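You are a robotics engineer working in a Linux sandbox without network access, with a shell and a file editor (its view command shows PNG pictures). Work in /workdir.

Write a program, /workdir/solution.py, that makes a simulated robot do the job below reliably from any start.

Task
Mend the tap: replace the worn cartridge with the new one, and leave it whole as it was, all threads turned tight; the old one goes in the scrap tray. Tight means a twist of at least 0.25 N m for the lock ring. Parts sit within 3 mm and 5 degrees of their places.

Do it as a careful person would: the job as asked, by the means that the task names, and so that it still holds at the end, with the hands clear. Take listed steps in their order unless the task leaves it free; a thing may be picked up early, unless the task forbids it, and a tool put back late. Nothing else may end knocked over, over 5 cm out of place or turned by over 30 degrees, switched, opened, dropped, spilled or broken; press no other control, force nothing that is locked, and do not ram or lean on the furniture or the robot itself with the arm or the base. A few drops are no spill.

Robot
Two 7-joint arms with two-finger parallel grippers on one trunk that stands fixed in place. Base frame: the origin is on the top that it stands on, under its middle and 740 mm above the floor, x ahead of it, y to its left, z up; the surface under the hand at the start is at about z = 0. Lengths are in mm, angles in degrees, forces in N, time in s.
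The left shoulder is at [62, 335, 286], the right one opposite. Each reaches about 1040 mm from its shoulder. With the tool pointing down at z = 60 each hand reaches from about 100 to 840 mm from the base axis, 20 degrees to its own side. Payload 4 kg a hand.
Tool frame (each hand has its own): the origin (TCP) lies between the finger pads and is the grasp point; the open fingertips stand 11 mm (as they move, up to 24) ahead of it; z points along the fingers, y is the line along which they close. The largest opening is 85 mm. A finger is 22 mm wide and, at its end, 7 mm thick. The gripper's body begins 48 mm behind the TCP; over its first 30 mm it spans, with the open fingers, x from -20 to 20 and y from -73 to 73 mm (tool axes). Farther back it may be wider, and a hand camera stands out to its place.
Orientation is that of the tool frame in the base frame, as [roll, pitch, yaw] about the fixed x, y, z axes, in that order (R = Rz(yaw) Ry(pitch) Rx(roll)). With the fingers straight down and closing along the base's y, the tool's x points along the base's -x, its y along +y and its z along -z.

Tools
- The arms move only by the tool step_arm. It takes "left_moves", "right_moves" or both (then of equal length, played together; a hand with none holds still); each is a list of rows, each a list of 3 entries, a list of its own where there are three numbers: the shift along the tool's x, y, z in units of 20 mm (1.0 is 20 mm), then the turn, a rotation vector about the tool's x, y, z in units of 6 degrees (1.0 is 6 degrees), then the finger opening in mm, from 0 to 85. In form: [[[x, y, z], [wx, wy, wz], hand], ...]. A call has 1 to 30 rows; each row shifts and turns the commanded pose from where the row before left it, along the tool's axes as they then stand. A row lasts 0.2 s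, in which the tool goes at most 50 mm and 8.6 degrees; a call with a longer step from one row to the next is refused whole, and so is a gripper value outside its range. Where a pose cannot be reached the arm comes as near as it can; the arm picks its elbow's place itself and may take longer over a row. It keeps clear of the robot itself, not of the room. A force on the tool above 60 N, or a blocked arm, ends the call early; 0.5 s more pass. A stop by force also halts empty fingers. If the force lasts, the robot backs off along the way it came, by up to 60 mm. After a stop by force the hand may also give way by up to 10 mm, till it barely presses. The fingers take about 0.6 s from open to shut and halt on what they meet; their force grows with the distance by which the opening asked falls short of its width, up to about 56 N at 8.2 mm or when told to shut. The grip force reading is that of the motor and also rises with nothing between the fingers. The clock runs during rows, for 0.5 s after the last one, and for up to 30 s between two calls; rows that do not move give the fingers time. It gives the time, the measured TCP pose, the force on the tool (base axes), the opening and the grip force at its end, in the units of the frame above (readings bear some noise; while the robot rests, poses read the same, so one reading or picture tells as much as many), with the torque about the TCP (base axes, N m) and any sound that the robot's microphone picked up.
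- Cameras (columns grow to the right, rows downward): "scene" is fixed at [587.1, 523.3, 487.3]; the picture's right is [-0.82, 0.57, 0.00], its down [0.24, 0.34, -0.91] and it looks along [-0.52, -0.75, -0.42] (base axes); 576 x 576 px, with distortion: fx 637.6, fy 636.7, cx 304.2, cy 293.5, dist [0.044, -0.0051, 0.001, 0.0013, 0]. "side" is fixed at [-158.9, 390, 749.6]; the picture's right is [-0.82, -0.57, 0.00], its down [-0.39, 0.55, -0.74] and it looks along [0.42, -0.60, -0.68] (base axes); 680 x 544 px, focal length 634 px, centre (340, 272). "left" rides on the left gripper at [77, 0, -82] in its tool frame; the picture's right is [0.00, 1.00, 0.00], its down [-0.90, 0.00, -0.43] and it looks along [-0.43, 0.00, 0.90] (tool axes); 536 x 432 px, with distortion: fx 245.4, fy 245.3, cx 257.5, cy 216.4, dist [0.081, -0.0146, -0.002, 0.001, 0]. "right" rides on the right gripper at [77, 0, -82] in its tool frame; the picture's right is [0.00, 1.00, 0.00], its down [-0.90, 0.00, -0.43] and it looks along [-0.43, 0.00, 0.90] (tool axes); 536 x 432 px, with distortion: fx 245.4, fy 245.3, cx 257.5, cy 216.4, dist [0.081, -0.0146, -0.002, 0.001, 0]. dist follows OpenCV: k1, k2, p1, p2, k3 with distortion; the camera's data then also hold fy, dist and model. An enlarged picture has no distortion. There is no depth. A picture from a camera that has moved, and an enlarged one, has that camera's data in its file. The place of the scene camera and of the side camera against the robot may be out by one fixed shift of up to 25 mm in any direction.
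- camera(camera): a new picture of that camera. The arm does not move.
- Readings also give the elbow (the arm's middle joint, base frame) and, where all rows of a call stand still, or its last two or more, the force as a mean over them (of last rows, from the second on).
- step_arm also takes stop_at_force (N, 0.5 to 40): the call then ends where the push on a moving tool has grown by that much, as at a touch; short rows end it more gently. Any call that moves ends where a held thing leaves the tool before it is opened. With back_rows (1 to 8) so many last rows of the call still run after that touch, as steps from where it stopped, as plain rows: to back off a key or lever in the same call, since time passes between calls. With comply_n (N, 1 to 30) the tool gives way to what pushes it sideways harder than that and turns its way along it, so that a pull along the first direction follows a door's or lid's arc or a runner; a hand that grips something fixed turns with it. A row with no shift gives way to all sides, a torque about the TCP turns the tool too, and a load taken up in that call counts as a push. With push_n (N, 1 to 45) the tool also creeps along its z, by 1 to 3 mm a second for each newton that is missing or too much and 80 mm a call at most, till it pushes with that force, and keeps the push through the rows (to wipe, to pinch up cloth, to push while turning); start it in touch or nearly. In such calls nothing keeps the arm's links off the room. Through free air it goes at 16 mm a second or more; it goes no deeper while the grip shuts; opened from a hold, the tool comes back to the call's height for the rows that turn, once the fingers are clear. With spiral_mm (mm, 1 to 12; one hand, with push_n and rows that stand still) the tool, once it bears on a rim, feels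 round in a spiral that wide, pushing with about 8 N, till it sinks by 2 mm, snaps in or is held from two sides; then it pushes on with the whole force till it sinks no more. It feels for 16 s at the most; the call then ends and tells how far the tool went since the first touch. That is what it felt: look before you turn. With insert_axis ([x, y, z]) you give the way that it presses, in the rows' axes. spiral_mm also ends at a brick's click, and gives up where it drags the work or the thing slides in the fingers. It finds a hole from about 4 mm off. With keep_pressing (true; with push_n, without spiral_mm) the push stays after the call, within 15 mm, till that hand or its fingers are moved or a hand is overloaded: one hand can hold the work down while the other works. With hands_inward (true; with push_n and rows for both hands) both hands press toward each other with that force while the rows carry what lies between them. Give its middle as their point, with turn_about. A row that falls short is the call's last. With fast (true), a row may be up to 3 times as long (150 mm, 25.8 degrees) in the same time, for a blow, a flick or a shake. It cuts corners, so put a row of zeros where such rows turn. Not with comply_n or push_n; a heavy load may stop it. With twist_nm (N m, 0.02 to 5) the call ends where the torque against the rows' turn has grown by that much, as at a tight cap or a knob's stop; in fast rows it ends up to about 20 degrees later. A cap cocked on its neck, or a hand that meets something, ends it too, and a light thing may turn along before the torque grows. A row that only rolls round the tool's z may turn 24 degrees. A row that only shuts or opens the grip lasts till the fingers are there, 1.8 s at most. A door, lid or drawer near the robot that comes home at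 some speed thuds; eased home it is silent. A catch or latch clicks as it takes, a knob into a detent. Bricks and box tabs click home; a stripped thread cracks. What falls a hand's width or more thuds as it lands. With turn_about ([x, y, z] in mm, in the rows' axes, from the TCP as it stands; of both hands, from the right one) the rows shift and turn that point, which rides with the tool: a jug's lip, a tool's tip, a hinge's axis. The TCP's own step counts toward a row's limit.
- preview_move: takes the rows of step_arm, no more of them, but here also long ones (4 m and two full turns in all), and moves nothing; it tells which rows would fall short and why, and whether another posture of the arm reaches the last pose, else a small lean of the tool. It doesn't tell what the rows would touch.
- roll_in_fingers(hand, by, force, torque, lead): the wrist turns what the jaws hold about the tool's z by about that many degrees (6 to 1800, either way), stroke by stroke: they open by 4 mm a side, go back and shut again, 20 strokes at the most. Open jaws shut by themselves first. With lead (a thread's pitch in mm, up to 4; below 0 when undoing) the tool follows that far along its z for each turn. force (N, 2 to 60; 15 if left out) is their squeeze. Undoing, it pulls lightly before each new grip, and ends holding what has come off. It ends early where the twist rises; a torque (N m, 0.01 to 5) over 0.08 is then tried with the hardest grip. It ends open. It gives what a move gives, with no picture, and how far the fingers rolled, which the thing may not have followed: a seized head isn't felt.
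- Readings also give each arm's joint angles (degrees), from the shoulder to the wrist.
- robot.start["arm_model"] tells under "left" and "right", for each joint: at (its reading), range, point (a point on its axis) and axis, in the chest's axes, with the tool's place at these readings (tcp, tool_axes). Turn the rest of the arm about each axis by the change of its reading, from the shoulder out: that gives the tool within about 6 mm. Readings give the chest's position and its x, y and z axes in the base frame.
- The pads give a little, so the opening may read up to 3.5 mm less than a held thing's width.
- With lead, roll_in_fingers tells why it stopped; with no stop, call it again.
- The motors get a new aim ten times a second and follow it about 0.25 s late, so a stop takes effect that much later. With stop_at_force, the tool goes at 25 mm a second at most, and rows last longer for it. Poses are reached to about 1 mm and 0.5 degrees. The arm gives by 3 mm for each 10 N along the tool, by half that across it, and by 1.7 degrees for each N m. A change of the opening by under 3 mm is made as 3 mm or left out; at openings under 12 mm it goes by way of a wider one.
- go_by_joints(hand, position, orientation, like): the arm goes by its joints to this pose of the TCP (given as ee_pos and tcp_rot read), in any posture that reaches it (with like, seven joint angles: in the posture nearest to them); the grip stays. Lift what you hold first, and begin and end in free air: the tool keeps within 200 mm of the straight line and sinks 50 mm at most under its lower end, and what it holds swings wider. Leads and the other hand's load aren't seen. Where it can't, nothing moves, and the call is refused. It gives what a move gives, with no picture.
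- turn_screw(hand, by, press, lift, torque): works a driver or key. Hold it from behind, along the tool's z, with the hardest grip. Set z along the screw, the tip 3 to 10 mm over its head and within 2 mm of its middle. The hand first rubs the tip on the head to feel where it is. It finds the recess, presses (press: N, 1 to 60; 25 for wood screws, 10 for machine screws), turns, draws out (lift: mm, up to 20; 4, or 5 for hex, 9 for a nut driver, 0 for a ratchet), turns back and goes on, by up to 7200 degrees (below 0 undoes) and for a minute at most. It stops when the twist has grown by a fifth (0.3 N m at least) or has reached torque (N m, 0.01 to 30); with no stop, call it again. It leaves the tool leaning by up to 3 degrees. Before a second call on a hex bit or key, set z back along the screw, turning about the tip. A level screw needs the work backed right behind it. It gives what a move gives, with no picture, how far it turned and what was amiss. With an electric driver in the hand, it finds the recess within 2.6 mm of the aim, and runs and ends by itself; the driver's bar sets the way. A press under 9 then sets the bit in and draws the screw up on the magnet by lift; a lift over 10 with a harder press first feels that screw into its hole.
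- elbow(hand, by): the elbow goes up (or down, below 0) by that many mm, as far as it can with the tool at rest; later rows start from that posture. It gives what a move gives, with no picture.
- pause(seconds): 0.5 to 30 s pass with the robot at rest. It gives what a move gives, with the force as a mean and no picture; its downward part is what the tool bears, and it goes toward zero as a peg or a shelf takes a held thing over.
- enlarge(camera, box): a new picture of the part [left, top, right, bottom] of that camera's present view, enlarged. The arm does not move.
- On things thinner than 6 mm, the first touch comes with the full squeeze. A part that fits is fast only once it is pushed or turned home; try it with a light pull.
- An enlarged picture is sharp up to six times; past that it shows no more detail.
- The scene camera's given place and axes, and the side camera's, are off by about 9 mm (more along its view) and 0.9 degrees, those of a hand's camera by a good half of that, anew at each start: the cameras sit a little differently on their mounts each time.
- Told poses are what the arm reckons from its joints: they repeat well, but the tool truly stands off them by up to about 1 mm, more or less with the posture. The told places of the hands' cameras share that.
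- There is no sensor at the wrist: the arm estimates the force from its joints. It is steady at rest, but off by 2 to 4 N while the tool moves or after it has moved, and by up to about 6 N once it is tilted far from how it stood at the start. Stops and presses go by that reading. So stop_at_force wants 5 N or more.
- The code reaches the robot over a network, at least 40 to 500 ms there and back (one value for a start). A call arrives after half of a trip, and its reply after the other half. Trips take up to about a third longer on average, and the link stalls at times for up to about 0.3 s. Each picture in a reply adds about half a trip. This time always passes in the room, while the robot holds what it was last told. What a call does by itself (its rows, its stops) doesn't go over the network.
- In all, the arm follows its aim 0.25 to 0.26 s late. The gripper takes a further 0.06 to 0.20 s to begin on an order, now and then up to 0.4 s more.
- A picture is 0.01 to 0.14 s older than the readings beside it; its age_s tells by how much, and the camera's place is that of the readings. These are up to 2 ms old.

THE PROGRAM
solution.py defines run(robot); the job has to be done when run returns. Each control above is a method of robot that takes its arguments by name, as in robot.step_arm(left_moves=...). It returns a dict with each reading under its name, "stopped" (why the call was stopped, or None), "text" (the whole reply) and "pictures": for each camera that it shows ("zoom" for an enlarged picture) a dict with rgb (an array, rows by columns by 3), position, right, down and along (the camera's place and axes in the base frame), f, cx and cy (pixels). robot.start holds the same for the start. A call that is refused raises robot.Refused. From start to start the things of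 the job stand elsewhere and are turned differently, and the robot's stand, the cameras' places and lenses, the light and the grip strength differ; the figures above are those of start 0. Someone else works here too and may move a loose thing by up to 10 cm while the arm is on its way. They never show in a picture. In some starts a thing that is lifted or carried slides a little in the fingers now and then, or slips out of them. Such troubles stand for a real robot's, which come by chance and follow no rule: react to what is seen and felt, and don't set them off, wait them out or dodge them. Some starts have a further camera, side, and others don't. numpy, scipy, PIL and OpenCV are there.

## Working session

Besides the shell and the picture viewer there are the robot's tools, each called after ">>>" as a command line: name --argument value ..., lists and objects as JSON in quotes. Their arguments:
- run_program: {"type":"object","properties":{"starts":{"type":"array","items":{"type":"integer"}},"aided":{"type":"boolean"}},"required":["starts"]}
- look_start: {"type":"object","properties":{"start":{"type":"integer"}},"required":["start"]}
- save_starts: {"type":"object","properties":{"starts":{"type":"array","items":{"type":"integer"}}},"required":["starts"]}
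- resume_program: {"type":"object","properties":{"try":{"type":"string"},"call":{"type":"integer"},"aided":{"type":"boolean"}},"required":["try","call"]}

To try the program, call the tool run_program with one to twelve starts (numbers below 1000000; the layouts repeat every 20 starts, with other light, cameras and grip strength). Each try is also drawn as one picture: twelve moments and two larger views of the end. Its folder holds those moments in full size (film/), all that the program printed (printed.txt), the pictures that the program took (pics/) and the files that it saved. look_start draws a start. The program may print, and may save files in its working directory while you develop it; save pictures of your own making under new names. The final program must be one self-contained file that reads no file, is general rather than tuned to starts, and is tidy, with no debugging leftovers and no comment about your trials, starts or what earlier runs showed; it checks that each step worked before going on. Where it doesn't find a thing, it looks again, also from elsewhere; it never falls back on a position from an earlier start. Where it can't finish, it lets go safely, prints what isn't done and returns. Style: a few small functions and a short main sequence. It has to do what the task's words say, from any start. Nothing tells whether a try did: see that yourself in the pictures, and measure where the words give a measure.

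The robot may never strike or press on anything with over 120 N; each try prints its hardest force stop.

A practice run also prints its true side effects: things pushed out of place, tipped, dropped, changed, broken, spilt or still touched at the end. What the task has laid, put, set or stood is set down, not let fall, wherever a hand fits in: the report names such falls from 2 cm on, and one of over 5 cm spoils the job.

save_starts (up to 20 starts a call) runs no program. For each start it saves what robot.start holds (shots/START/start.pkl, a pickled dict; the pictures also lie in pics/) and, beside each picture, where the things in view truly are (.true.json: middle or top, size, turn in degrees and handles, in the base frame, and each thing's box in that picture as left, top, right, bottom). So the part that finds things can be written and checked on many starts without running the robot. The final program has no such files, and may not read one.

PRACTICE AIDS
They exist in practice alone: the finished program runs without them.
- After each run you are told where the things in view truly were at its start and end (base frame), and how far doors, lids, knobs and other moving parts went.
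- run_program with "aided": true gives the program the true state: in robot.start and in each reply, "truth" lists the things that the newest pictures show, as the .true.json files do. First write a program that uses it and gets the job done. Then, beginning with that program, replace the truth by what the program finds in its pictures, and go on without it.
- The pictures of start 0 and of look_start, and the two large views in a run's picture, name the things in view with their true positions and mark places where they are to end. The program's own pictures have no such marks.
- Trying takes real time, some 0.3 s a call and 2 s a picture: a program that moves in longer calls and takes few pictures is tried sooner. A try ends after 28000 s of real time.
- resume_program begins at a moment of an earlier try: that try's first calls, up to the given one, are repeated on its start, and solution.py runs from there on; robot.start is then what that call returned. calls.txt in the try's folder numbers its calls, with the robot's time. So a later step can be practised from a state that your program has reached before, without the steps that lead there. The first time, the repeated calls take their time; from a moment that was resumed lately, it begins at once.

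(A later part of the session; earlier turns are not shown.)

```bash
    if thing in(NEW,WORN): return standing(xy-1.3*heading(yaw+90),yaw+90,z)
    if thing is LEAFLET: return standing(xy,yaw+90)
    return standing(xy,yaw+180,z)
def show(thing,pose):
    q=true(thing); t=D.T.get(TN.get(thing),{})
    s=f'{np.r_[pose.p,pose.yaw,tilt_of(pose.rot)]}'
    if q is not None: s+=f' err {np.r_[pose.p-q.p,wrap(pose.yaw-q.yaw)]}' if t.get('tilt',0)<3 else f" TRUE {t['centre']} {t['yaw']} tilt {t['tilt']}"
    return s
def watch(name,r,kw):
    R=D.job.hand; t0=D.t=r.get('time_s',D.t)
    if r.get('heard'): print('   heard',r['heard'],t0)
    if name not in('enlarge','start') and ('reach' in r['text'] or 'short' in r['text'] or 'spiral_mm' in kw or (r['stopped'] and 'asked' not in r['stopped'])): print('   !!',t0,R.pose.p,[l for l in r['text'].split('\n') if not l.startswith(('left_','right_','chest','time_s','left joints','right joints'))])
    if name=='go_by_joints': print('   swing',t0,R.read('joint angles').round().tolist())
    if r.get('stopped') and ('twist_nm' in kw or 'stop_at_force' in kw): print('   ',t0,{k:v for k,v in kw.items() if 'moves' not in k},R.pose.p,round(R.pose.yaw),R.read('wrist_force'),R.read('torque')[2])
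    held=R.grip and R.grip.part
    for t in r.get('truth',[]):
        old=D.T.get(t['name'])
        if old and 'centre' in t and t['name']!=TN.get(held) and (np.abs(np.subtract(old['centre'],t['centre'])).max()>2 or abs(old['tilt']-t['tilt'])>3):
            print('   MOVED',t0,t['name'],old['centre'],old['yaw'],'->',t['centre'],t['yaw'],t['tilt'],'hand',R.pose.p)
        D.T[t['name']]=t
class Spy:
    def __init__(s,robot): s.robot=robot; s.start=robot.start; s.Refused=robot.Refused; s.n=0
    def __getattr__(s,name):
        def call(**kw):
            r=getattr(s.robot,name)(**kw); s.n+=1
            if name!='enlarge': D.job.link.reading=r
            watch(name,r,kw)
            if name=='enlarge':
                R=D.job.hand; e=D.job.eyes; held=R.grip and R.pose*R.grip.tool.inverse()
                D.log.append(dict(tag=D.tag,call=s.n,truth=dict(D.T),p=list(R.pose.p),rot=list(R.read('tcp_rot')),opening=float(R.read('opening')),load=R.grip and R.grip.part.name,held=held and [*held.p,*held.rot.as_rotvec(degrees=True)],fitted=[p.name for p in D.job.room.fitted],t=D.t,
                    mount=[*e.mount.p,*e.mount.rot.as_rotvec(degrees=True)],table=[float(v) for v in e.table],at={t.name:[*p.p,*p.rot.as_rotvec(degrees=True)] for t,p in D.job.room.at.items()}))
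                json.dump(D.log,open('log.json','w'))
            return r
        return call
_init=Job.__init__
def _new_init(s,robot):
    D.job=s; D.spy=Spy(robot); _init(s,D.spy); watch('start',robot.start,{})
Job.__init__=_new_init
def _names(a): return [getattr(x,'name',None) or (np.r_[x.p,x.yaw] if isinstance(x,Pose) else x if isinstance(x,np.ndarray) and x.size<4 else '') for x in a]
def _wrap(name):
    f=getattr(Job,name)
    def g(self,*a):
        print(name,D.t,'call',D.spy.n,*_names(a)); return f(self,*a)
    g.__name__=name; setattr(Job,name,g)
for n in 'take_off pick_up park scrap fit steady set_down press retrieve withdraw'.split(): _wrap(n)
_locate,_judge,_grasp=locate,judge,Room.grasp
def judge(*a): D.fit=_judge(*a); return D.fit
def locate(*a): D.fit=_locate(*a); return D.fit
def grasp(s,arm,part,place):
    g,direct=_grasp(s,arm,part,place); p=place*g.tool
    print('   grasp',part.name,'width',g.width,'turn',round(yaw_and_tilt(g.tool.rot)[0]),'lean',round(180-tilt_of(g.tool.rot)),'world lean',round(180-tilt_of(p.rot)),'direct',direct,'leeway',round(s.leeway(arm,p,g.opening,[part]))); return g,direct
Room.grasp=grasp
def _eye(name):
    f=getattr(Eyes,name)
    def g(self,*a):
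        old=D.tag; thing=a[0] if a and isinstance(a[0],Thing) else self.hand.grip.part if name=='measure_grip' else TAP; D.tag=name+':'+thing.name; t=_time.process_time(); g0=self.hand.grip; n=len(D.log)
        r=f(self,*a); D.tag=old; cpu=f'cpu {_time.process_time()-t:.0f} pic {n}'
        if name=='sweep': print('   sweep',thing.name,*[f'{thing.middle(x.pose)[:2].round()}/{tilt_of(x.pose.rot):.0f}:{x.share:.2f}' for x in r[:3]],cpu)
        elif name=='calibrate': print('   calibrate',r,round(D.fit.share,2),show(TAP,D.fit.pose),np.r_[self.mount.p,self.mount.rot.as_rotvec(degrees=True)])
        elif name=='measure_grip': print('   grip',thing.name,round(D.fit.share,2),show(thing,D.fit.pose),'slid',self.hand.grip.tool.inverse().p-g0.tool.inverse().p,cpu)
        elif name not in('search','circle_tap'): print('  ',name,thing.name,r,round(D.fit.share,2),show(thing,D.fit.pose),cpu)
        return r
    setattr(Eyes,name,g)
for n in 'sweep calibrate circle_tap inspect search measure measure_tap measure_grip'.split(): _eye(n)
E
cat > dev/build.sh <<'E'
# usage: build.sh [log [extra files]]
cd /workdir; cat dev/src/[1-5]*.py > solution.py
if [ "$1" = log ]; then shift; cat dev/tail_log.py "$@" >> solution.py; fi
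python3 -m py_compile solution.py && wc -l solution.py
E
mv dev/src/eyes_truth.py dev/old/; bash dev/build.sh log
```

```text
1423 solution.py
```

```bash
cd /workdir && ls && ls dev dev/src && wc -l dev/src/* solution.py && cat dev/build.sh && cat dev/src/10_head.py dev/src/12_shapes.py dev/src/15_things.py
```

```text
__pycache__
dev
pics
runs
shots
solution.py
start0
v
dev:
base_solution.py
build.sh
build_truth.sh
bundle.py
exp1.py
fake.py
kin.py
lib0.py
mk.sh
old
src
tail_log.py
tail_truth.py
tile.py
vis.py

dev/src:
10_head.py
12_shapes.py
15_things.py
20_arm.py
30_view.py
35_room.py
40_eyes.py
50_job.py
   101 dev/src/10_head.py
    82 dev/src/12_shapes.py
    97 dev/src/15_things.py
   205 dev/src/20_arm.py
   192 dev/src/30_view.py
   169 dev/src/35_room.py
   154 dev/src/40_eyes.py
   342 dev/src/50_job.py
  1423 solution.py
  2765 total
# usage: build.sh [log [extra files]]
cd /workdir; cat dev/src/[1-5]*.py > solution.py
if [ "$1" = log ]; then shift; cat dev/tail_log.py "$@" >> solution.py; fi
python3 -m py_compile solution.py && wc -l solution.py
"""Mends a mixer tap: takes it apart, scraps the worn cartridge and rebuilds it round the new one.

The right hand does the work and finds everything with its own camera. The left hand holds
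the tap down when a pull would lift it. Lengths are in mm, angles in degrees, forces in N.
"""
import itertools
from contextlib import suppress
from copy import copy
from dataclasses import dataclass, replace

import cv2
import numpy as np
from scipy.spatial.transform import Rotation as Rot

UP = np.array([0.0, 0.0, 1.0])


class Trouble(Exception):
    """A step that could not be done."""


class Dropped(Trouble):
    """The part in the hand has slipped out."""


def wrap(angle):
    return (angle + 180.0) % 360.0 - 180.0


def heading(angle):
    return np.array([np.cos(np.radians(angle)), np.sin(np.radians(angle))])


def bearing(v):
    return float(np.degrees(np.arctan2(v[1], v[0])))


def at(xy, z):
    return np.array([xy[0], xy[1], z], float)


def spin(yaw):
    return Rot.from_euler("z", yaw, degrees=True)


@dataclass(frozen=True)
class Pose:
    """A frame: of a tool, of a camera or of a thing, whose origin is the middle of its foot."""
    p: np.ndarray
    rot: Rot

    def __mul__(self, other):
        return Pose(self.p + self.rot.apply(other.p), self.rot * other.rot)

    def inverse(self):
        return Pose(-self.rot.inv().apply(self.p), self.rot.inv())

    def apply(self, points):
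        return self.p + self.rot.apply(points)

    def raised(self, by):
        return Pose(self.p + by * UP, self.rot)

    def level(self, z):
        return Pose(at(self.p, z), self.rot)

    def backed(self, by):
        return Pose(self.apply(-by * UP), self.rot)

    def off(self, other):
        """How far two poses are apart, a degree counting as a millimetre."""
        return max(np.linalg.norm(self.p - other.p), np.degrees((self.rot.inv() * other.rot).magnitude()))

    @property
    def yaw(self):
        return bearing(self.rot.apply([1, 0, 0]))


def standing(xy, yaw=0.0, z=0.0):
    return Pose(at(xy, z), spin(yaw))


def tilt_of(rot):
    return np.degrees(np.arccos(np.clip(rot.apply(UP)[2], -1, 1)))


def levelled(pose):
    """A measured pose that is all but upright, or all but on the table, made exactly so."""
    return pose if tilt_of(pose.rot) > 7 else standing(pose.p, pose.yaw, pose.p[2] * (pose.p[2] > 8))


def downward(yaw, lean=0.0):
    """Fingers down and the camera on the side `yaw`, to which the wrist leans by `lean`."""
    return spin(yaw) * Rot.from_euler("xy", [180, lean], degrees=True)


def yaw_and_tilt(rot):
    back = -rot.apply(UP)
    axis = np.cross(UP, back)
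    tilt = axis / max(np.linalg.norm(axis), 1e-9) * np.arccos(np.clip(back[2], -1, 1))
    return bearing((Rot.from_rotvec(-tilt) * rot).apply([1, 0, 0])), tilt


# ---------------------------------------------------------------- shapes

class Solid:
    """A closed profile of (out, up) points swept round a rectangle, or round a point for a turned part.

    `half` gives the rectangle's half sides, `slope` its rise along x, `step` the spacing of edge points.
    """

    def __init__(self, profile, colour=None, half=(0, 0), middle=(0, 0), slope=0.0, step=2.0):
        profile = np.array(profile, float)
        self.colour, self.half, self.slope = colour, np.array(half), slope
        self.origin, self.axes = at(middle, profile[:, 1].min() - 1), np.eye(3)
        profile[:, 1] -= self.origin[2]
        width, height = profile.max(axis=0)
        section = np.zeros((int(4 * height) + 8, int(4 * width) + 8), np.uint8)
        cv2.fillPoly(section, [np.rint(4 * profile).astype(np.int32)], 1)
        self.section = cv2.erode(section, np.ones((3, 3))) > 0
        self.edges = self.edge_points(profile, step)
        size = self.half + width
        trial = self.placed(np.random.default_rng(0).uniform([*-size, 0], [*size, height], (600, 3)))
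        self.flesh = trial[self.holds(trial)][:40 if colour else 0]

    def placed(self, points):
        return self.origin + points + self.slope * points[..., :1] * UP

    def moved(self, pose):
        other = copy(self)
        other.origin, other.axes = pose.apply(self.origin), pose.rot.as_matrix() @ self.axes
        other.flesh, other.edges = pose.apply(self.flesh), self.edges @ pose.rot.as_matrix().T
        other.edges[:, 0] += pose.p
        return other

    def holds(self, points):
        x, y, z = np.moveaxis((points - self.origin) @ self.axes, -1, 0)
        out = np.hypot(np.maximum(np.abs(x) - self.half[0], 0), np.maximum(np.abs(y) - self.half[1], 0))
        rows, columns = self.section.shape
        return self.section[np.clip(4 * (z - self.slope * x) + 0.5, 0, rows - 1).astype(int),
                            np.minimum(4 * out + 0.5, columns - 1).astype(int)]

    def edge_points(self, profile, step):
        """Points on the edges of its faces: place, direction and the normals of the two faces that meet there."""
        n = 13 if profile[:, 0].max() > 2 else 3
        angles = np.concatenate([np.linspace(a, a + 90, n) for a in range(0, 360, 90)])
        corners = np.repeat([[1, 1], [-1, 1], [-1, -1], [1, -1]], n, axis=0) * self.half
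        flat = corners + profile[:, None, :1] * heading(angles).T
        grid = self.placed(np.dstack([flat, np.repeat(profile[:, 1:], 4 * n, axis=1)]))
        run = np.roll(profile, -1, axis=0) - profile
        outward = heading((angles + np.r_[angles[1:], 360]) / 2).T
        normals = np.dstack([run[:, None, 1:] * outward, np.repeat(-run[:, :1], 4 * n, axis=1)])
        normals[..., 0] -= self.slope * normals[..., 2]
        normals /= np.linalg.norm(normals, axis=-1, keepdims=True)
        edges = np.vstack([np.stack([grid, np.roll(grid, -1, way) - grid, normals, np.roll(normals, 1, 1 - way)], 2)
                           [profile[:, 0] > 0] for way in (1, 0)]).reshape(-1, 4, 3)
        length = np.linalg.norm(edges[:, 1], axis=1)
        ends = np.cumsum(length)
        marks = np.arange(step / 2, ends[-1], step)
        i = np.searchsorted(ends, marks)
        points = edges[i]
        points[:, 1] /= length[i, None]
        points[:, 0] += points[:, 1] * (marks - ends[i] + length[i])[:, None]
        return points


def outline(shape, eye, most=2000):
    """The edge points of some solids that show from `eye`, each with the normal of the plane through edge and eye."""
    edges = np.vstack([solid.edges for solid in shape])
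    facing = np.einsum("ij,ikj->ik", eye - edges[:, 0], edges[:, 2:]) > 0
    sharp = np.einsum("ij,ij->i", edges[:, 2], edges[:, 3]) < 0.85
    edges = edges[(facing[:, 0] != facing[:, 1]) | (sharp & facing[:, 0])]
    rays = (eye - edges[:, 0]) / np.linalg.norm(eye - edges[:, 0], axis=1, keepdims=True)
    normals = np.cross(edges[:, 1], rays)
    ends = np.cumsum(np.linalg.norm(normals, axis=1))
    even = np.searchsorted(ends, np.linspace(0.01, ends[-1] - 0.01, min(most, int(ends[-1]))))
    way = edges[even, :1] + rays[even, None] * np.r_[0.8, 1.6, 3, 5, 8:40:4, 40:160:10][:, None]
    shown = even[~np.any([solid.holds(way).any(axis=1) for solid in shape], axis=0)]
    return edges[shown, 0], normals[shown]


def post(radius, bottom, top):
    return [(0, bottom), (radius, bottom), (radius, top), (0, top)]


# ---------------------------------------------------------------- the things

def turned(roll=0.0, pitch=0.0, step=15):
    return tuple(Rot.from_euler("xyz", [roll, pitch, yaw], degrees=True) for yaw in range(0, 360, step))


@dataclass(frozen=True, eq=False)
class Thing:
    """Its origin is the middle of its foot; its x axis points to the spout, the handle or the rib.

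    `blocks` enclose it; each is x, y, half length, half width, rounding, bottom, top.
    `shape` is what it looks like, `rests` are the ways in which it can lie, `waist` is the height of its middle.
    """
    name: str
    blocks: tuple
    shape: tuple = ()
    rests: tuple = turned()
    waist: float = 15.0

    def middle(self, pose):
        return pose.apply(self.waist * UP)

    def resting(self, xy, rot):
        """Its pose on the table with its middle over a point."""
        lowest = min(rot.apply(solid.edges[:, 0])[:, 2].min() for solid in self.shape)
        return Pose(at(xy - rot.apply(self.waist * UP)[:2], -lowest if tilt_of(rot) > 1 else 0), rot)


@dataclass(frozen=True, eq=False)
class Part(Thing):
    width: float = 0.0      # between the fingers
    tips: float = 0.0       # height of the fingertips over its foot when it is held
    seat: float = 0.0       # height of its foot in the tap
    front: float = 0.0      # direction of its x axis in the tap
    turns: tuple = ()       # sides on which the camera may be when it is held
    spans: tuple = ()       # where to grip it when it has toppled: height, slope of the closing line, width


def cartridge(name, colour):
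    return Part(name, ((0, 0, 0, 0, 20, 0, 21), (0, 0, 0, 0, 20, 21, 42), (0, 0, 0, 0, 12, 42, 71)),
                (Solid([(0, 1), (17.35, 1), (17.5, 40.2), (16.7, 41), (0, 41)], colour),
                 Solid([(0, 41), (12, 41), (12, 54.2), (11.2, 55), (0, 55)]),
                 Solid(post(0.8, 55, 70.7), half=(3.65, 3.65), step=1),
                 Solid(post(0.6, 4, 39), half=(1.5, 2.6), middle=(17.9, 0), step=0.7)),
                turned() + turned(0, 90), waist=30, width=10, tips=56.5, seat=70, front=-90,
                turns=(0, 90, 270, 180), spans=((24, 0, 36), (36, 90, 70), (36, -90, 70)))


ANY_SIDE = tuple(range(0, 360, 30))
ROUND_RESTS = turned(step=360) + turned(180, step=360) + turned(90)
TRUNK = Thing("trunk", ((0, 0, 0, 0, 57, 0, 50), (-22, 0, 92, 24, 10, 0, 118),
                        (60, 330, 0, 0, 52, 0, 330), (60, -330, 0, 0, 52, 0, 330),
                        *((-0.27 * (z - 110), 0, 0, 0, 24, z - 25, z + 25) for z in range(135, 800, 50))))
TAP = Thing("tap", ((5, 0, 77, 54, 0, 0, 18), (0, 0, 0, 0, 30, 0, 110), (64, 0, 64, 17, 0, 45, 92)),
            (Solid([(0, 0), (1.5, 0), (1.5, 16.5), (0.01, 18), (0, 18)], "grey", (75.5, 52.5), (5, 0), step=4),
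             Solid([(0, 18), (31, 18), (31, 20.7), (28, 21.7), (28, 97.8), (22, 99.3), (22, 110.6), (18.7, 110.6),
                    (18.7, 70), (0, 70)]),
             Solid(post(1, 62, 79.5), half=(47.5, 14.3), middle=(73.5, 0), slope=0.21, step=4)), turned(step=12))
TRAY = Thing("scrap tray", ((0, 0, 55, 55, 0, 0, 30),),
             (Solid([(0, 0), (10, 0), (10, 29), (7, 29), (7, 4), (0, 4)], "red", (45, 40), step=4),), turned()[:12])
LEAFLET = Thing("leaflet", tuple((0.28 * z, 0, 97 - 0.28 * z, 211, 0, z, z + 22) for z in range(0, 264, 22)),
                (Solid(post(1, 130, 134), "grey", (75, 209.5), (-20.5, 0), slope=1.73, step=12),),
                tuple(spin(yaw) for yaw in range(-42, 43, 6)))
LEVER = Part("lever", ((0, 0, 0, 0, 24, 0, 27), *((x, 0, 0, 0, 14, 15, 38) for x in (35, 57, 79))),
             (Solid([(0, 1), (24, 1), (24, 18), (21, 25.2), (0, 25.2)], "grey"),
              Solid(post(1, 22, 29.7), "grey", (36, 8.55), (53.7, 0), slope=0.13),
              *(Solid(post(2.65, 24.5, 25.8), middle=(9, y), step=1) for y in (4, -4))),
             turned() + turned(180, -8), waist=12, width=48, tips=2.0, seat=125,
             turns=(180, 0, 150, 210, 30, 330), spans=((11, 0, 48),))
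DOME = Part("dome", ((0, 0, 0, 0, 28, 0, 24),),
            (Solid([(26, -0.9), (28, -0.9), (28, 12), (27.3, 20.2), (24.8, 22.3), (21, 23.7), (13.9, 24.3),
                    (13.9, 19.3), (26, 18.3)], "grey"),),
            ROUND_RESTS, waist=12, width=56, tips=3.0, seat=98, turns=ANY_SIDE, spans=((10, 0, 56),))
RING = Part("lock ring", ((0, 0, 0, 0, 25, 0, 15),),
            (Solid([(22, -0.5), (25.15, -0.5), (25.15, 13.6), (24.5, 15), (13.3, 15), (13.3, 11), (22, 11)], "brass"),),
            ROUND_RESTS, waist=7, width=50, tips=2.0, seat=100, turns=ANY_SIDE, spans=((7, 0, 50),))
NEW, WORN = cartridge("new cartridge", "blue"), cartridge("worn cartridge", "tan")


def gaps(balls, thing, pose):
    """How far each ball (x, y, z, radius) is from a thing."""
    b = np.array(thing.blocks, float)[:, None, :]
    local = pose.inverse().apply(balls[:, :3])
    flat = np.linalg.norm(np.maximum(np.abs(local[:, :2] - b[..., :2]) - b[..., 2:4], 0), axis=-1) - b[..., 4]
    high = np.maximum(b[..., 5] - local[:, 2], local[:, 2] - b[..., 6])
    return np.hypot(np.maximum(flat, 0), np.maximum(high, 0)).min(axis=0) - balls[:, 3]


def part_balls(part, pose):
    b = np.array(part.blocks, float)
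    return np.c_[pose.apply(np.c_[b[:, :2], b[:, 5:].mean(axis=1)]), np.hypot(b[:, 4], (b[:, 6] - b[:, 5]) / 2)]


def apart(balls, others):
    return (np.linalg.norm(balls[:, None, :3] - others[:, :3], axis=-1) - balls[:, 3:] - others[:, 3]).min()
```

```bash
cd /workdir && cat dev/src/20_arm.py dev/src/30_view.py
```

```text
# ---------------------------------------------------------------- the arms

UPPER_ARM, FOREARM, HAND_LENGTH = 421.0, 314.5, 309.5


def tip_ahead(opening):
    """How far the fingertips stand ahead of the TCP."""
    return np.sqrt(57.0 ** 2 - (opening / 2 - 6) ** 2) - 33.0


def fingertips(point, rot, opening):
    """The tool's pose that has the lowest corner of the fingertips level with a point."""
    corner = 11 * abs(rot.apply([1, 0, 0])[2])
    return Pose(point + corner * UP, rot).backed(tip_ahead(opening))


def hand_balls(pose, opening):
    """The hand as balls: rows of x, y, z, radius."""
    w, tip = opening / 2, tip_ahead(opening)
    side = [(x, w + 4, tip - z, 6) for x in (-6, 6) for z in (6, 16)]
    side += [(0, w + 11, tip - 36, 16), (0, w / 2 + 32, tip - 56, 20), (0, w / 4 + 42, -62, 21), (52, 25, -150, 27)]
    middle = [(0, 0, -70, 30), (0, 0, -100, 42), (0, 0, -135, 47), (0, 0, -175, 49), (0, 0, -220, 50),
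              (0, 0, -265, 52), (0, 0, -310, 58), (81, 0, -92, 22), (55, 0, -108, 16)]
    balls = np.array(side + [(x, -y, z, r) for x, y, z, r in side] + middle, float)
    return np.c_[pose.apply(balls[:, :3]), balls[:, 3]]


@dataclass(frozen=True)
class Grip:
    """A way to hold a part: the tool's pose in the part's frame, and the width between the fingers."""
    part: Part
    tool: Pose
    width: float

    @property
    def opening(self):
        return min(self.width + 24.0, 85.0)


class Link:
    """The robot, its newest reading and the sounds heard since they were last asked for."""

    def __init__(self, robot):
        self.robot, self.reading, self.sounds = robot, robot.start, ""

    def call(self, name, **arguments):
        self.reading = getattr(self.robot, name)(**arguments)
        self.sounds += " " + str(self.reading.get("heard", ""))
        return self.reading

    def heard(self, sound):
        sounds, self.sounds = self.sounds, ""
        return sound in sounds


class Arm:
    """One arm, moved in the base frame. `grip` is how it holds a part, or None."""

    def __init__(self, link, side):
        self.link, self.side = link, side
        self.sign = 1 if side == "right" else -1
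        self.shoulder = np.array([60.0, -330.0 * self.sign, 286.0])
        self.opening, self.grip = 85.0, None

    def read(self, name):
        return np.array(self.link.reading[f"{self.side}_{name}"], float)

    @property
    def pose(self):
        return Pose(self.read("ee_pos"), Rot.from_euler("xyz", self.read("tcp_rot"), degrees=True))

    @property
    def z(self):
        return self.read("ee_pos")[2]

    @property
    def lift(self):
        """The upward force on the tool."""
        return self.read("wrist_force")[2]

    def balls(self, pose):
        if self.grip is None:
            return hand_balls(pose, self.opening)
        return np.r_[hand_balls(pose, self.grip.width), part_balls(self.grip.part, pose * self.grip.tool.inverse())]

    def body(self):
        """The whole arm as balls, as it stands."""
        joints = [self.shoulder, self.read("elbow"), self.pose.backed(HAND_LENGTH).p]
        links = np.vstack([np.linspace(a, b, 8) for a, b in zip(joints, joints[1:])])
        return np.r_[hand_balls(self.pose, self.read("opening")), np.c_[links, np.full(len(links), 55)]]

    def outward(self, pose):
        return bearing(pose.backed(HAND_LENGTH).p - self.shoulder)

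    def posture(self, pose, twist=160):
        """Joint angles with the elbow up, or None where the pose is not comfortably in reach."""
        wrist = pose.backed(HAND_LENGTH).p - self.shoulder
        d = np.linalg.norm(wrist)
        if not 253 < d < 715 or np.hypot(*wrist[:2]) < 90 or abs(bearing(wrist)) > 150:
            return None
        bend = np.degrees(np.arccos((d * d - UPPER_ARM ** 2 - FOREARM ** 2) / (2 * UPPER_ARM * FOREARM)))
        rise = np.degrees(np.arccos(wrist[2] / d) - np.arcsin(FOREARM * np.sin(np.radians(bend)) / d))
        forearm = Rot.from_euler("ZY", [bearing(wrist), rise + bend], degrees=True)
        m = (forearm.inv() * pose.rot * spin(180)).as_matrix()
        swivel = (bearing(m[:2, 2]) + 90) % 180 - 90
        nod = np.degrees(np.arctan2(m[:2, 2] @ heading(swivel), m[2, 2]))
        both = np.degrees(np.arctan2(m[1, 0] - m[0, 1], m[0, 0] + m[1, 1]))
        if abs(nod) > 110 or abs(both) > twist:
            return None
        s = self.sign
        return [s * bearing(wrist), rise, 0.0, bend, -s * swivel, nod, -s * wrap(both - swivel)]

    def line(self, start, end, step=40.0):
        """Poses on the straight way between two poses, turning the way round that the wrist allows."""
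        (yaw0, tilt0), (yaw1, tilt1) = yaw_and_tilt(start.rot), yaw_and_tilt(end.rot)
        turn = wrap(yaw1 - yaw0)
        if abs(turn) > 15 or np.hypot(*(end.p - start.p)[:2]) > 150:
            out0, out1 = self.outward(start), self.outward(end)
            twist = self.sign * self.read("joint angles")[6]
            turn = wrap(out1 - out0) + wrap(yaw1 - out1) - (twist + wrap(yaw0 - out0 - twist))
        angle = np.hypot(turn, np.degrees(np.linalg.norm(tilt1 - tilt0)))
        n = int(np.ceil(max(np.linalg.norm(end.p - start.p) / step, angle / 7, 1)))
        return [Pose(start.p + t * (end.p - start.p),
                     Rot.from_rotvec(tilt0 + t * (tilt1 - tilt0)) * downward(yaw0 + t * turn))
                for t in np.linspace(0, 1, n + 1)]

    def row(self, shift=(0, 0, 0), turn=(0, 0, 0)):
        return [[float(v) / 20 for v in shift], [float(v) / 6 for v in turn], 0.0 if self.grip else float(self.opening)]

    def check_grip(self):
        if self.grip and self.read("opening") < self.grip.width - 6:
            part, self.grip = self.grip.part, None
            raise Dropped(f"the {part.name} slipped out of the fingers")

    def play(self, rows, **options):
        """Runs rows; gives the reason if they were stopped."""
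        for i in range(0, len(rows), 30):
            stopped = self.link.call("step_arm", **{f"{self.side}_moves": rows[i:i + 30]}, **options)["stopped"]
            self.check_grip()
            if stopped:
                return stopped
        return None

    def move(self, pose, step=40.0, **options):
        """Goes straight to a pose; tells whether nothing stopped it."""
        for _ in range(3):
            way = self.line(self.pose, pose, step)
            steps = [a.inverse() * b for a, b in zip(way, way[1:])]
            stopped = self.play([self.row(s.p, s.rot.as_rotvec(degrees=True)) for s in steps], **options)
            if not stopped or "left the tool" not in stopped:
                break
        return not stopped

    def settle(self, pose, within=0.6):
        for _ in range(4):
            if self.pose.off(pose) > within:
                self.move(pose, 10)

    def nudge(self, up):
        """Shifts the commanded pose up or down, which keeps whatever force the arm already exerts."""
        self.play([self.row(self.pose.rot.inv().apply(up * UP))])

    def touch(self, z, force=6.0):
        """Sinks until something is felt; False if it reached z untouched."""
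        return not self.move(self.pose.level(z), 3, stop_at_force=force)

    def jaws(self, opening):
        self.grip, self.opening = None, opening
        self.play([self.row()])

    def clasp(self, grip):
        """Shuts the fingers; tells whether they hold something of the right width."""
        self.jaws(0)
        if abs(self.read("opening") - grip.width) < 3.5:
            self.grip = grip
        else:
            self.jaws(grip.opening)
        return self.grip is not None

    def reach(self, pose):
        """Moves through free air; tells whether the arm got there."""
        if self.pose.off(pose) > 1.5 and not self.move(pose):
            raise Trouble("the hand met something on its way")
        return self.pose.off(pose) < 5

    def swing(self, pose):
        """Goes by the joints, in free air, into the posture with the elbow up; False if it is refused."""
        like = self.posture(pose, 180)
        if like is None:
            return False
        try:
            self.link.call("go_by_joints", hand=self.side, position=pose.p.tolist(), like=[float(v) for v in like],
                           orientation=pose.rot.as_euler("xyz", degrees=True).tolist())
        except self.link.robot.Refused:
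            return False
        self.check_grip()
        return True

    def square(self):
        """Brings the elbow back over the hand, from where turns of the wrist make it wander."""
        if abs(self.read("joint angles")[2]) > 20:
            self.swing(self.pose.raised(20))
        return True


# ---------------------------------------------------------------- fitting shapes to pictures

COLOURS = ("table", "grey", "blue", "red", "tan", "brass")


def twist(six):
    return Pose(six[:3], Rot.from_rotvec(six[3:], degrees=True))


def camera_pose(shot):
    axes = np.array([shot["right"], shot["down"], shot["along"]], float).T
    return Pose(np.array(shot["position"], float), Rot.from_matrix(axes))


def colour_layers(tint):
    """A mask for each of COLOURS, from how far the tint is redder and bluer than the table's."""
    red, blue = tint
    pink = red + 0.55 * blue
    return np.array([(abs(pink) < 0.06) & (abs(blue - 0.05) < 0.18), pink > 0.06, blue - red > 0.35,
                     (red > 0.45) & (blue > -0.08), (red > 0.14) & (abs(blue + 0.17) < 0.13), blue < -0.3])


def framed(layers):
    return np.pad(layers, ((0, 0), (1, 1), (1, 1)))


def paint_of(shape):
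    """Points inside a shape and the colours that they show."""
    return (np.vstack([solid.flesh for solid in shape]),
            np.array([COLOURS.index(solid.colour) for solid in shape for _ in solid.flesh]))


class View:
    """An enlarged picture, the pose of the camera that took it, and what the hand (given as balls) leaves in sight."""

    def __init__(self, shot, mount, table, hand):
        self.camera = camera_pose(shot) * mount
        self.f, self.centre = shot["f"], np.float32([shot["cx"], shot["cy"]]) - 0.5
        light = cv2.GaussianBlur(np.log(np.asarray(shot["rgb"], np.float32) + 25), (0, 0), 1.0)
        dx, dy = (cv2.Sobel(light, -1, *axis) for axis in ((1, 0), (0, 1)))
        self.grain = np.dstack([(dx * dx - dy * dy).sum(axis=2), (2 * dx * dy).sum(axis=2)])
        self.contrast = np.linalg.norm(self.grain, axis=2) ** 0.5
        self.faint = max(3 * np.percentile(self.contrast, 30), 0.08)
        self.tint = framed([light[..., 0] - light[..., 1], light[..., 2] - light[..., 1]])
        sight = np.zeros(np.add(self.contrast.shape, 2), np.uint8)
        sight[5:-5, 5:-5] = 1
        for seen, radius in zip(self.camera.inverse().apply(hand[:, :3]), hand[:, 3]):
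            if seen[2] > 1.5 * radius:
                cv2.circle(sight, self.pixels(seen).astype(int).tolist(), int(1.1 * self.f * radius / seen[2]), 0, -1)
        self.sight = sight[None] > 0
        self.sort_colours(table)

    def sort_colours(self, table):
        self.colours = colour_layers(self.tint - table[:, None, None]) & self.sight

    def pixels(self, seen):
        """Pixels of points that are given in the camera's frame."""
        return self.centre + self.f * seen[..., :2] / np.maximum(seen[..., 2:], 1)

    def look_up(self, layers, which, seen):
        """The values that layers of the picture's size have at points in the camera's frame; 0 outside."""
        column, row = np.moveaxis(self.pixels(seen) + 1.5, -1, 0)
        return layers[which, np.clip(row, 0, layers.shape[1] - 1).astype(int),
                      np.clip(column, 0, layers.shape[2] - 1).astype(int)]

    def sample(self, layers, which, points):
        return self.look_up(layers, which, self.camera.inverse().apply(points))

    def nearness(self, blur):
        """A layer for each of eight directions: how near a pixel is to an edge that runs that way."""
        angle = np.arctan2(self.grain[..., 1], self.grain[..., 0])
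        dx, dy = (np.int16(1000 * self.contrast * part(angle / 2)) for part in (np.cos, np.sin))
        edges = cv2.Canny(dx, dy, 1000 * self.faint, 2000 * self.faint, L2gradient=True) > 0
        layers = []
        for direction in np.arange(8) * np.pi / 4:
            distance = cv2.distanceTransform(np.uint8(~(edges & (np.cos(angle - direction) > 0.8))), cv2.DIST_L2, 3)
            near = np.exp(-0.5 * (np.minimum(distance, 99) / blur) ** 2)
            layers.append(near - 0.7 * cv2.blur(near, (int(10 * blur) | 1,) * 2))
        return framed(layers) * self.sight

    def scan(self, shape, poses, shifts, blur):
        """How well the picture shows a shape, to within `blur`, at each pose moved by each shift."""
        distance = np.median([np.linalg.norm(pose.p - self.camera.p) for pose in poses])
        layers = np.vstack([self.nearness(max(blur * self.f / distance, 1)), self.colours])
        flesh, paint = paint_of(shape)
        shifts, scores = self.camera.rot.inv().apply(shifts).astype(np.float32), []
        for pose in poses:
            seen = self.camera.inverse() * pose
            points, normals = outline(shape, seen.inverse().p, 140)
            across = seen.rot.apply(normals)
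            which = np.r_[np.rint(np.arctan2(across[:, 1], across[:, 0]) * 8 / np.pi).astype(int) % 8, 8 + paint]
            values = self.look_up(layers, which[:, None], np.float32(seen.apply(np.r_[points, flesh]))[:, None] + shifts)
            scores.append(values[:len(points)].mean(axis=0) + 0.3 * values[len(points):].mean(axis=0))
        return np.array(scores)

    def match(self, shape, seen, reach):
        """Looks across each edge of a shape, whose pose is given in the camera's frame, for an edge of the picture.

        Gives the points, the planes through the eye in which the edges were found, and how plain they were.
        """
        points, normals = outline(shape, seen.inverse().p)
        inside = self.look_up(self.sight, 0, seen.apply(points))
        if not inside.any():
            return np.zeros((0, 3)), np.zeros((0, 3)), np.zeros(0)
        points, across = points[inside], seen.rot.apply(normals[inside])[:, :2]
        spots = self.pixels(seen.apply(points))
        across /= np.linalg.norm(across, axis=1, keepdims=True)
        span = np.maximum(reach * self.f / seen.apply(points)[:, 2:], 1.5)
        steps = np.arange(-int(span.max()) - 2, int(span.max()) + 3)
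        line = (spots[:, None] + steps[:, None] * across[:, None]).astype(np.float32)
        doubled = np.c_[across[:, 0] ** 2 - across[:, 1] ** 2, 2 * across[:, 0] * across[:, 1]]
        grain = cv2.remap(self.grain, line, None, cv2.INTER_LINEAR)
        along = np.einsum("ijk,ik->ij", grain, doubled)
        edge = np.sqrt(np.maximum(along, 0))
        before, here, after = edge[:, :-2], edge[:, 1:-1], edge[:, 2:]
        peak = (here > before) & (here >= after) & (along > 0.75 * np.linalg.norm(grain, axis=2))[:, 1:-1]
        offset = steps[1:-1] + 0.5 * (after - before) / np.maximum(2 * here - before - after, 1e-6)
        plain = peak * (here > self.faint) * (np.abs(offset) < span) * here / (here + 2 * self.faint)
        best = np.arange(len(points)), np.argmax(plain * np.exp(-(offset / span) ** 2), axis=1)
        found = (spots + np.where(plain[best] > 0, offset[best], 0)[:, None] * across - self.centre) / self.f
        planes = np.c_[across, -np.sum(across * found, axis=1)]
        return points, planes / np.linalg.norm(planes, axis=1, keepdims=True), plain[best]

    def tally(self, shape, pose, reach):
        """Of a shape's edge points and of its coloured points: how many are confirmed, and how many are in sight."""
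        seen = self.camera.inverse() * pose
        plain = self.match(shape, seen, reach)[2]
        flesh, paint = paint_of(shape)
        return (np.count_nonzero(plain), len(plain), self.look_up(self.colours, paint, seen.apply(flesh)).sum(),
                self.look_up(self.sight, 0, seen.apply(flesh)).sum())


@dataclass(frozen=True)
class Fit:
    """A pose for a shape: `share` (0 to 1) of what should show does, `weight` is the evidence in all."""
    pose: Pose
    share: float
    weight: float


def judge(views, shape, pose, reach):
    found, edges, coloured, flesh = np.sum([view.tally(shape, pose, reach) for view in views], axis=0)
    found *= min(0.3 + 2 * coloured / (flesh + 1), 1)
    return Fit(pose, found / max(edges, 40), found - 0.4 * edges)


def refine(views, shape, pose, slack, reaches=(3, 2, 1.2, 0.8, 0.6), mount_slack=(0,) * 6):
    """Draws a shape onto the edges in the pictures; gives its pose and the correction of the camera's mount.

    The slacks say how far each may be off, along and about x, y and z of the base and of the camera.
    """
    slack, x = np.array([*slack, *mount_slack], float), np.zeros(12)

    def changed(x):
        change = twist((x * slack)[:6])
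        return Pose(pose.p + change.p, change.rot * pose.rot), twist((x * slack)[6:])

    def seen(x):
        thing, mount = changed(x)
        return [(view.camera * mount).inverse() * thing for view in views]

    def misses(x):
        return np.concatenate([np.einsum("ij,ij->i", s.apply(m[0]), m[1]) for s, m in zip(seen(x), matches)])

    for reach in reaches:
        matches = [view.match(shape, s, reach) for view, s in zip(views, seen(x))]
        miss, plain = misses(x), np.concatenate([m[2] for m in matches])
        slopes = np.transpose([(misses(x + d) - miss) * 100 if s else 0 * miss for d, s in zip(np.eye(12) / 100, slack)])
        change = np.zeros(12)
        for _ in range(6):
            weighted = slopes.T * (plain / (1 + (3 * (miss + slopes @ change) / reach) ** 2))
            change = -np.linalg.solve(weighted @ slopes + np.eye(12), weighted @ miss + x)
        x = x + change
    return changed(x)


def grid(radius, step, heights=(0,)):
    """Shifts that fill a square."""
    line = np.arange(-radius + step / 2, radius, step)
    return np.array([(x, y, z) for x in line for y in line for z in heights])


def locate(views, shape, poses, shifts, step, slack, count=4):
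    """Tries every pose with every shift, refines the likeliest few and gives the best fit."""
    scores = sum(view.scan(shape, poses, shifts, 0.75 * step) for view in views)
    reaches, fits = step * np.array([1.5, 1.2, 0.9, 0.6, 0.4, 0.3]), []
    for i in np.argsort(-scores.max(axis=1))[:count]:
        pose = refine(views, shape, Pose(poses[i].p + shifts[scores[i].argmax()], poses[i].rot), slack, reaches)[0]
        fits.append(judge(views, shape, pose, reaches[-1]))
    return max(fits, key=lambda fit: fit.weight)
```

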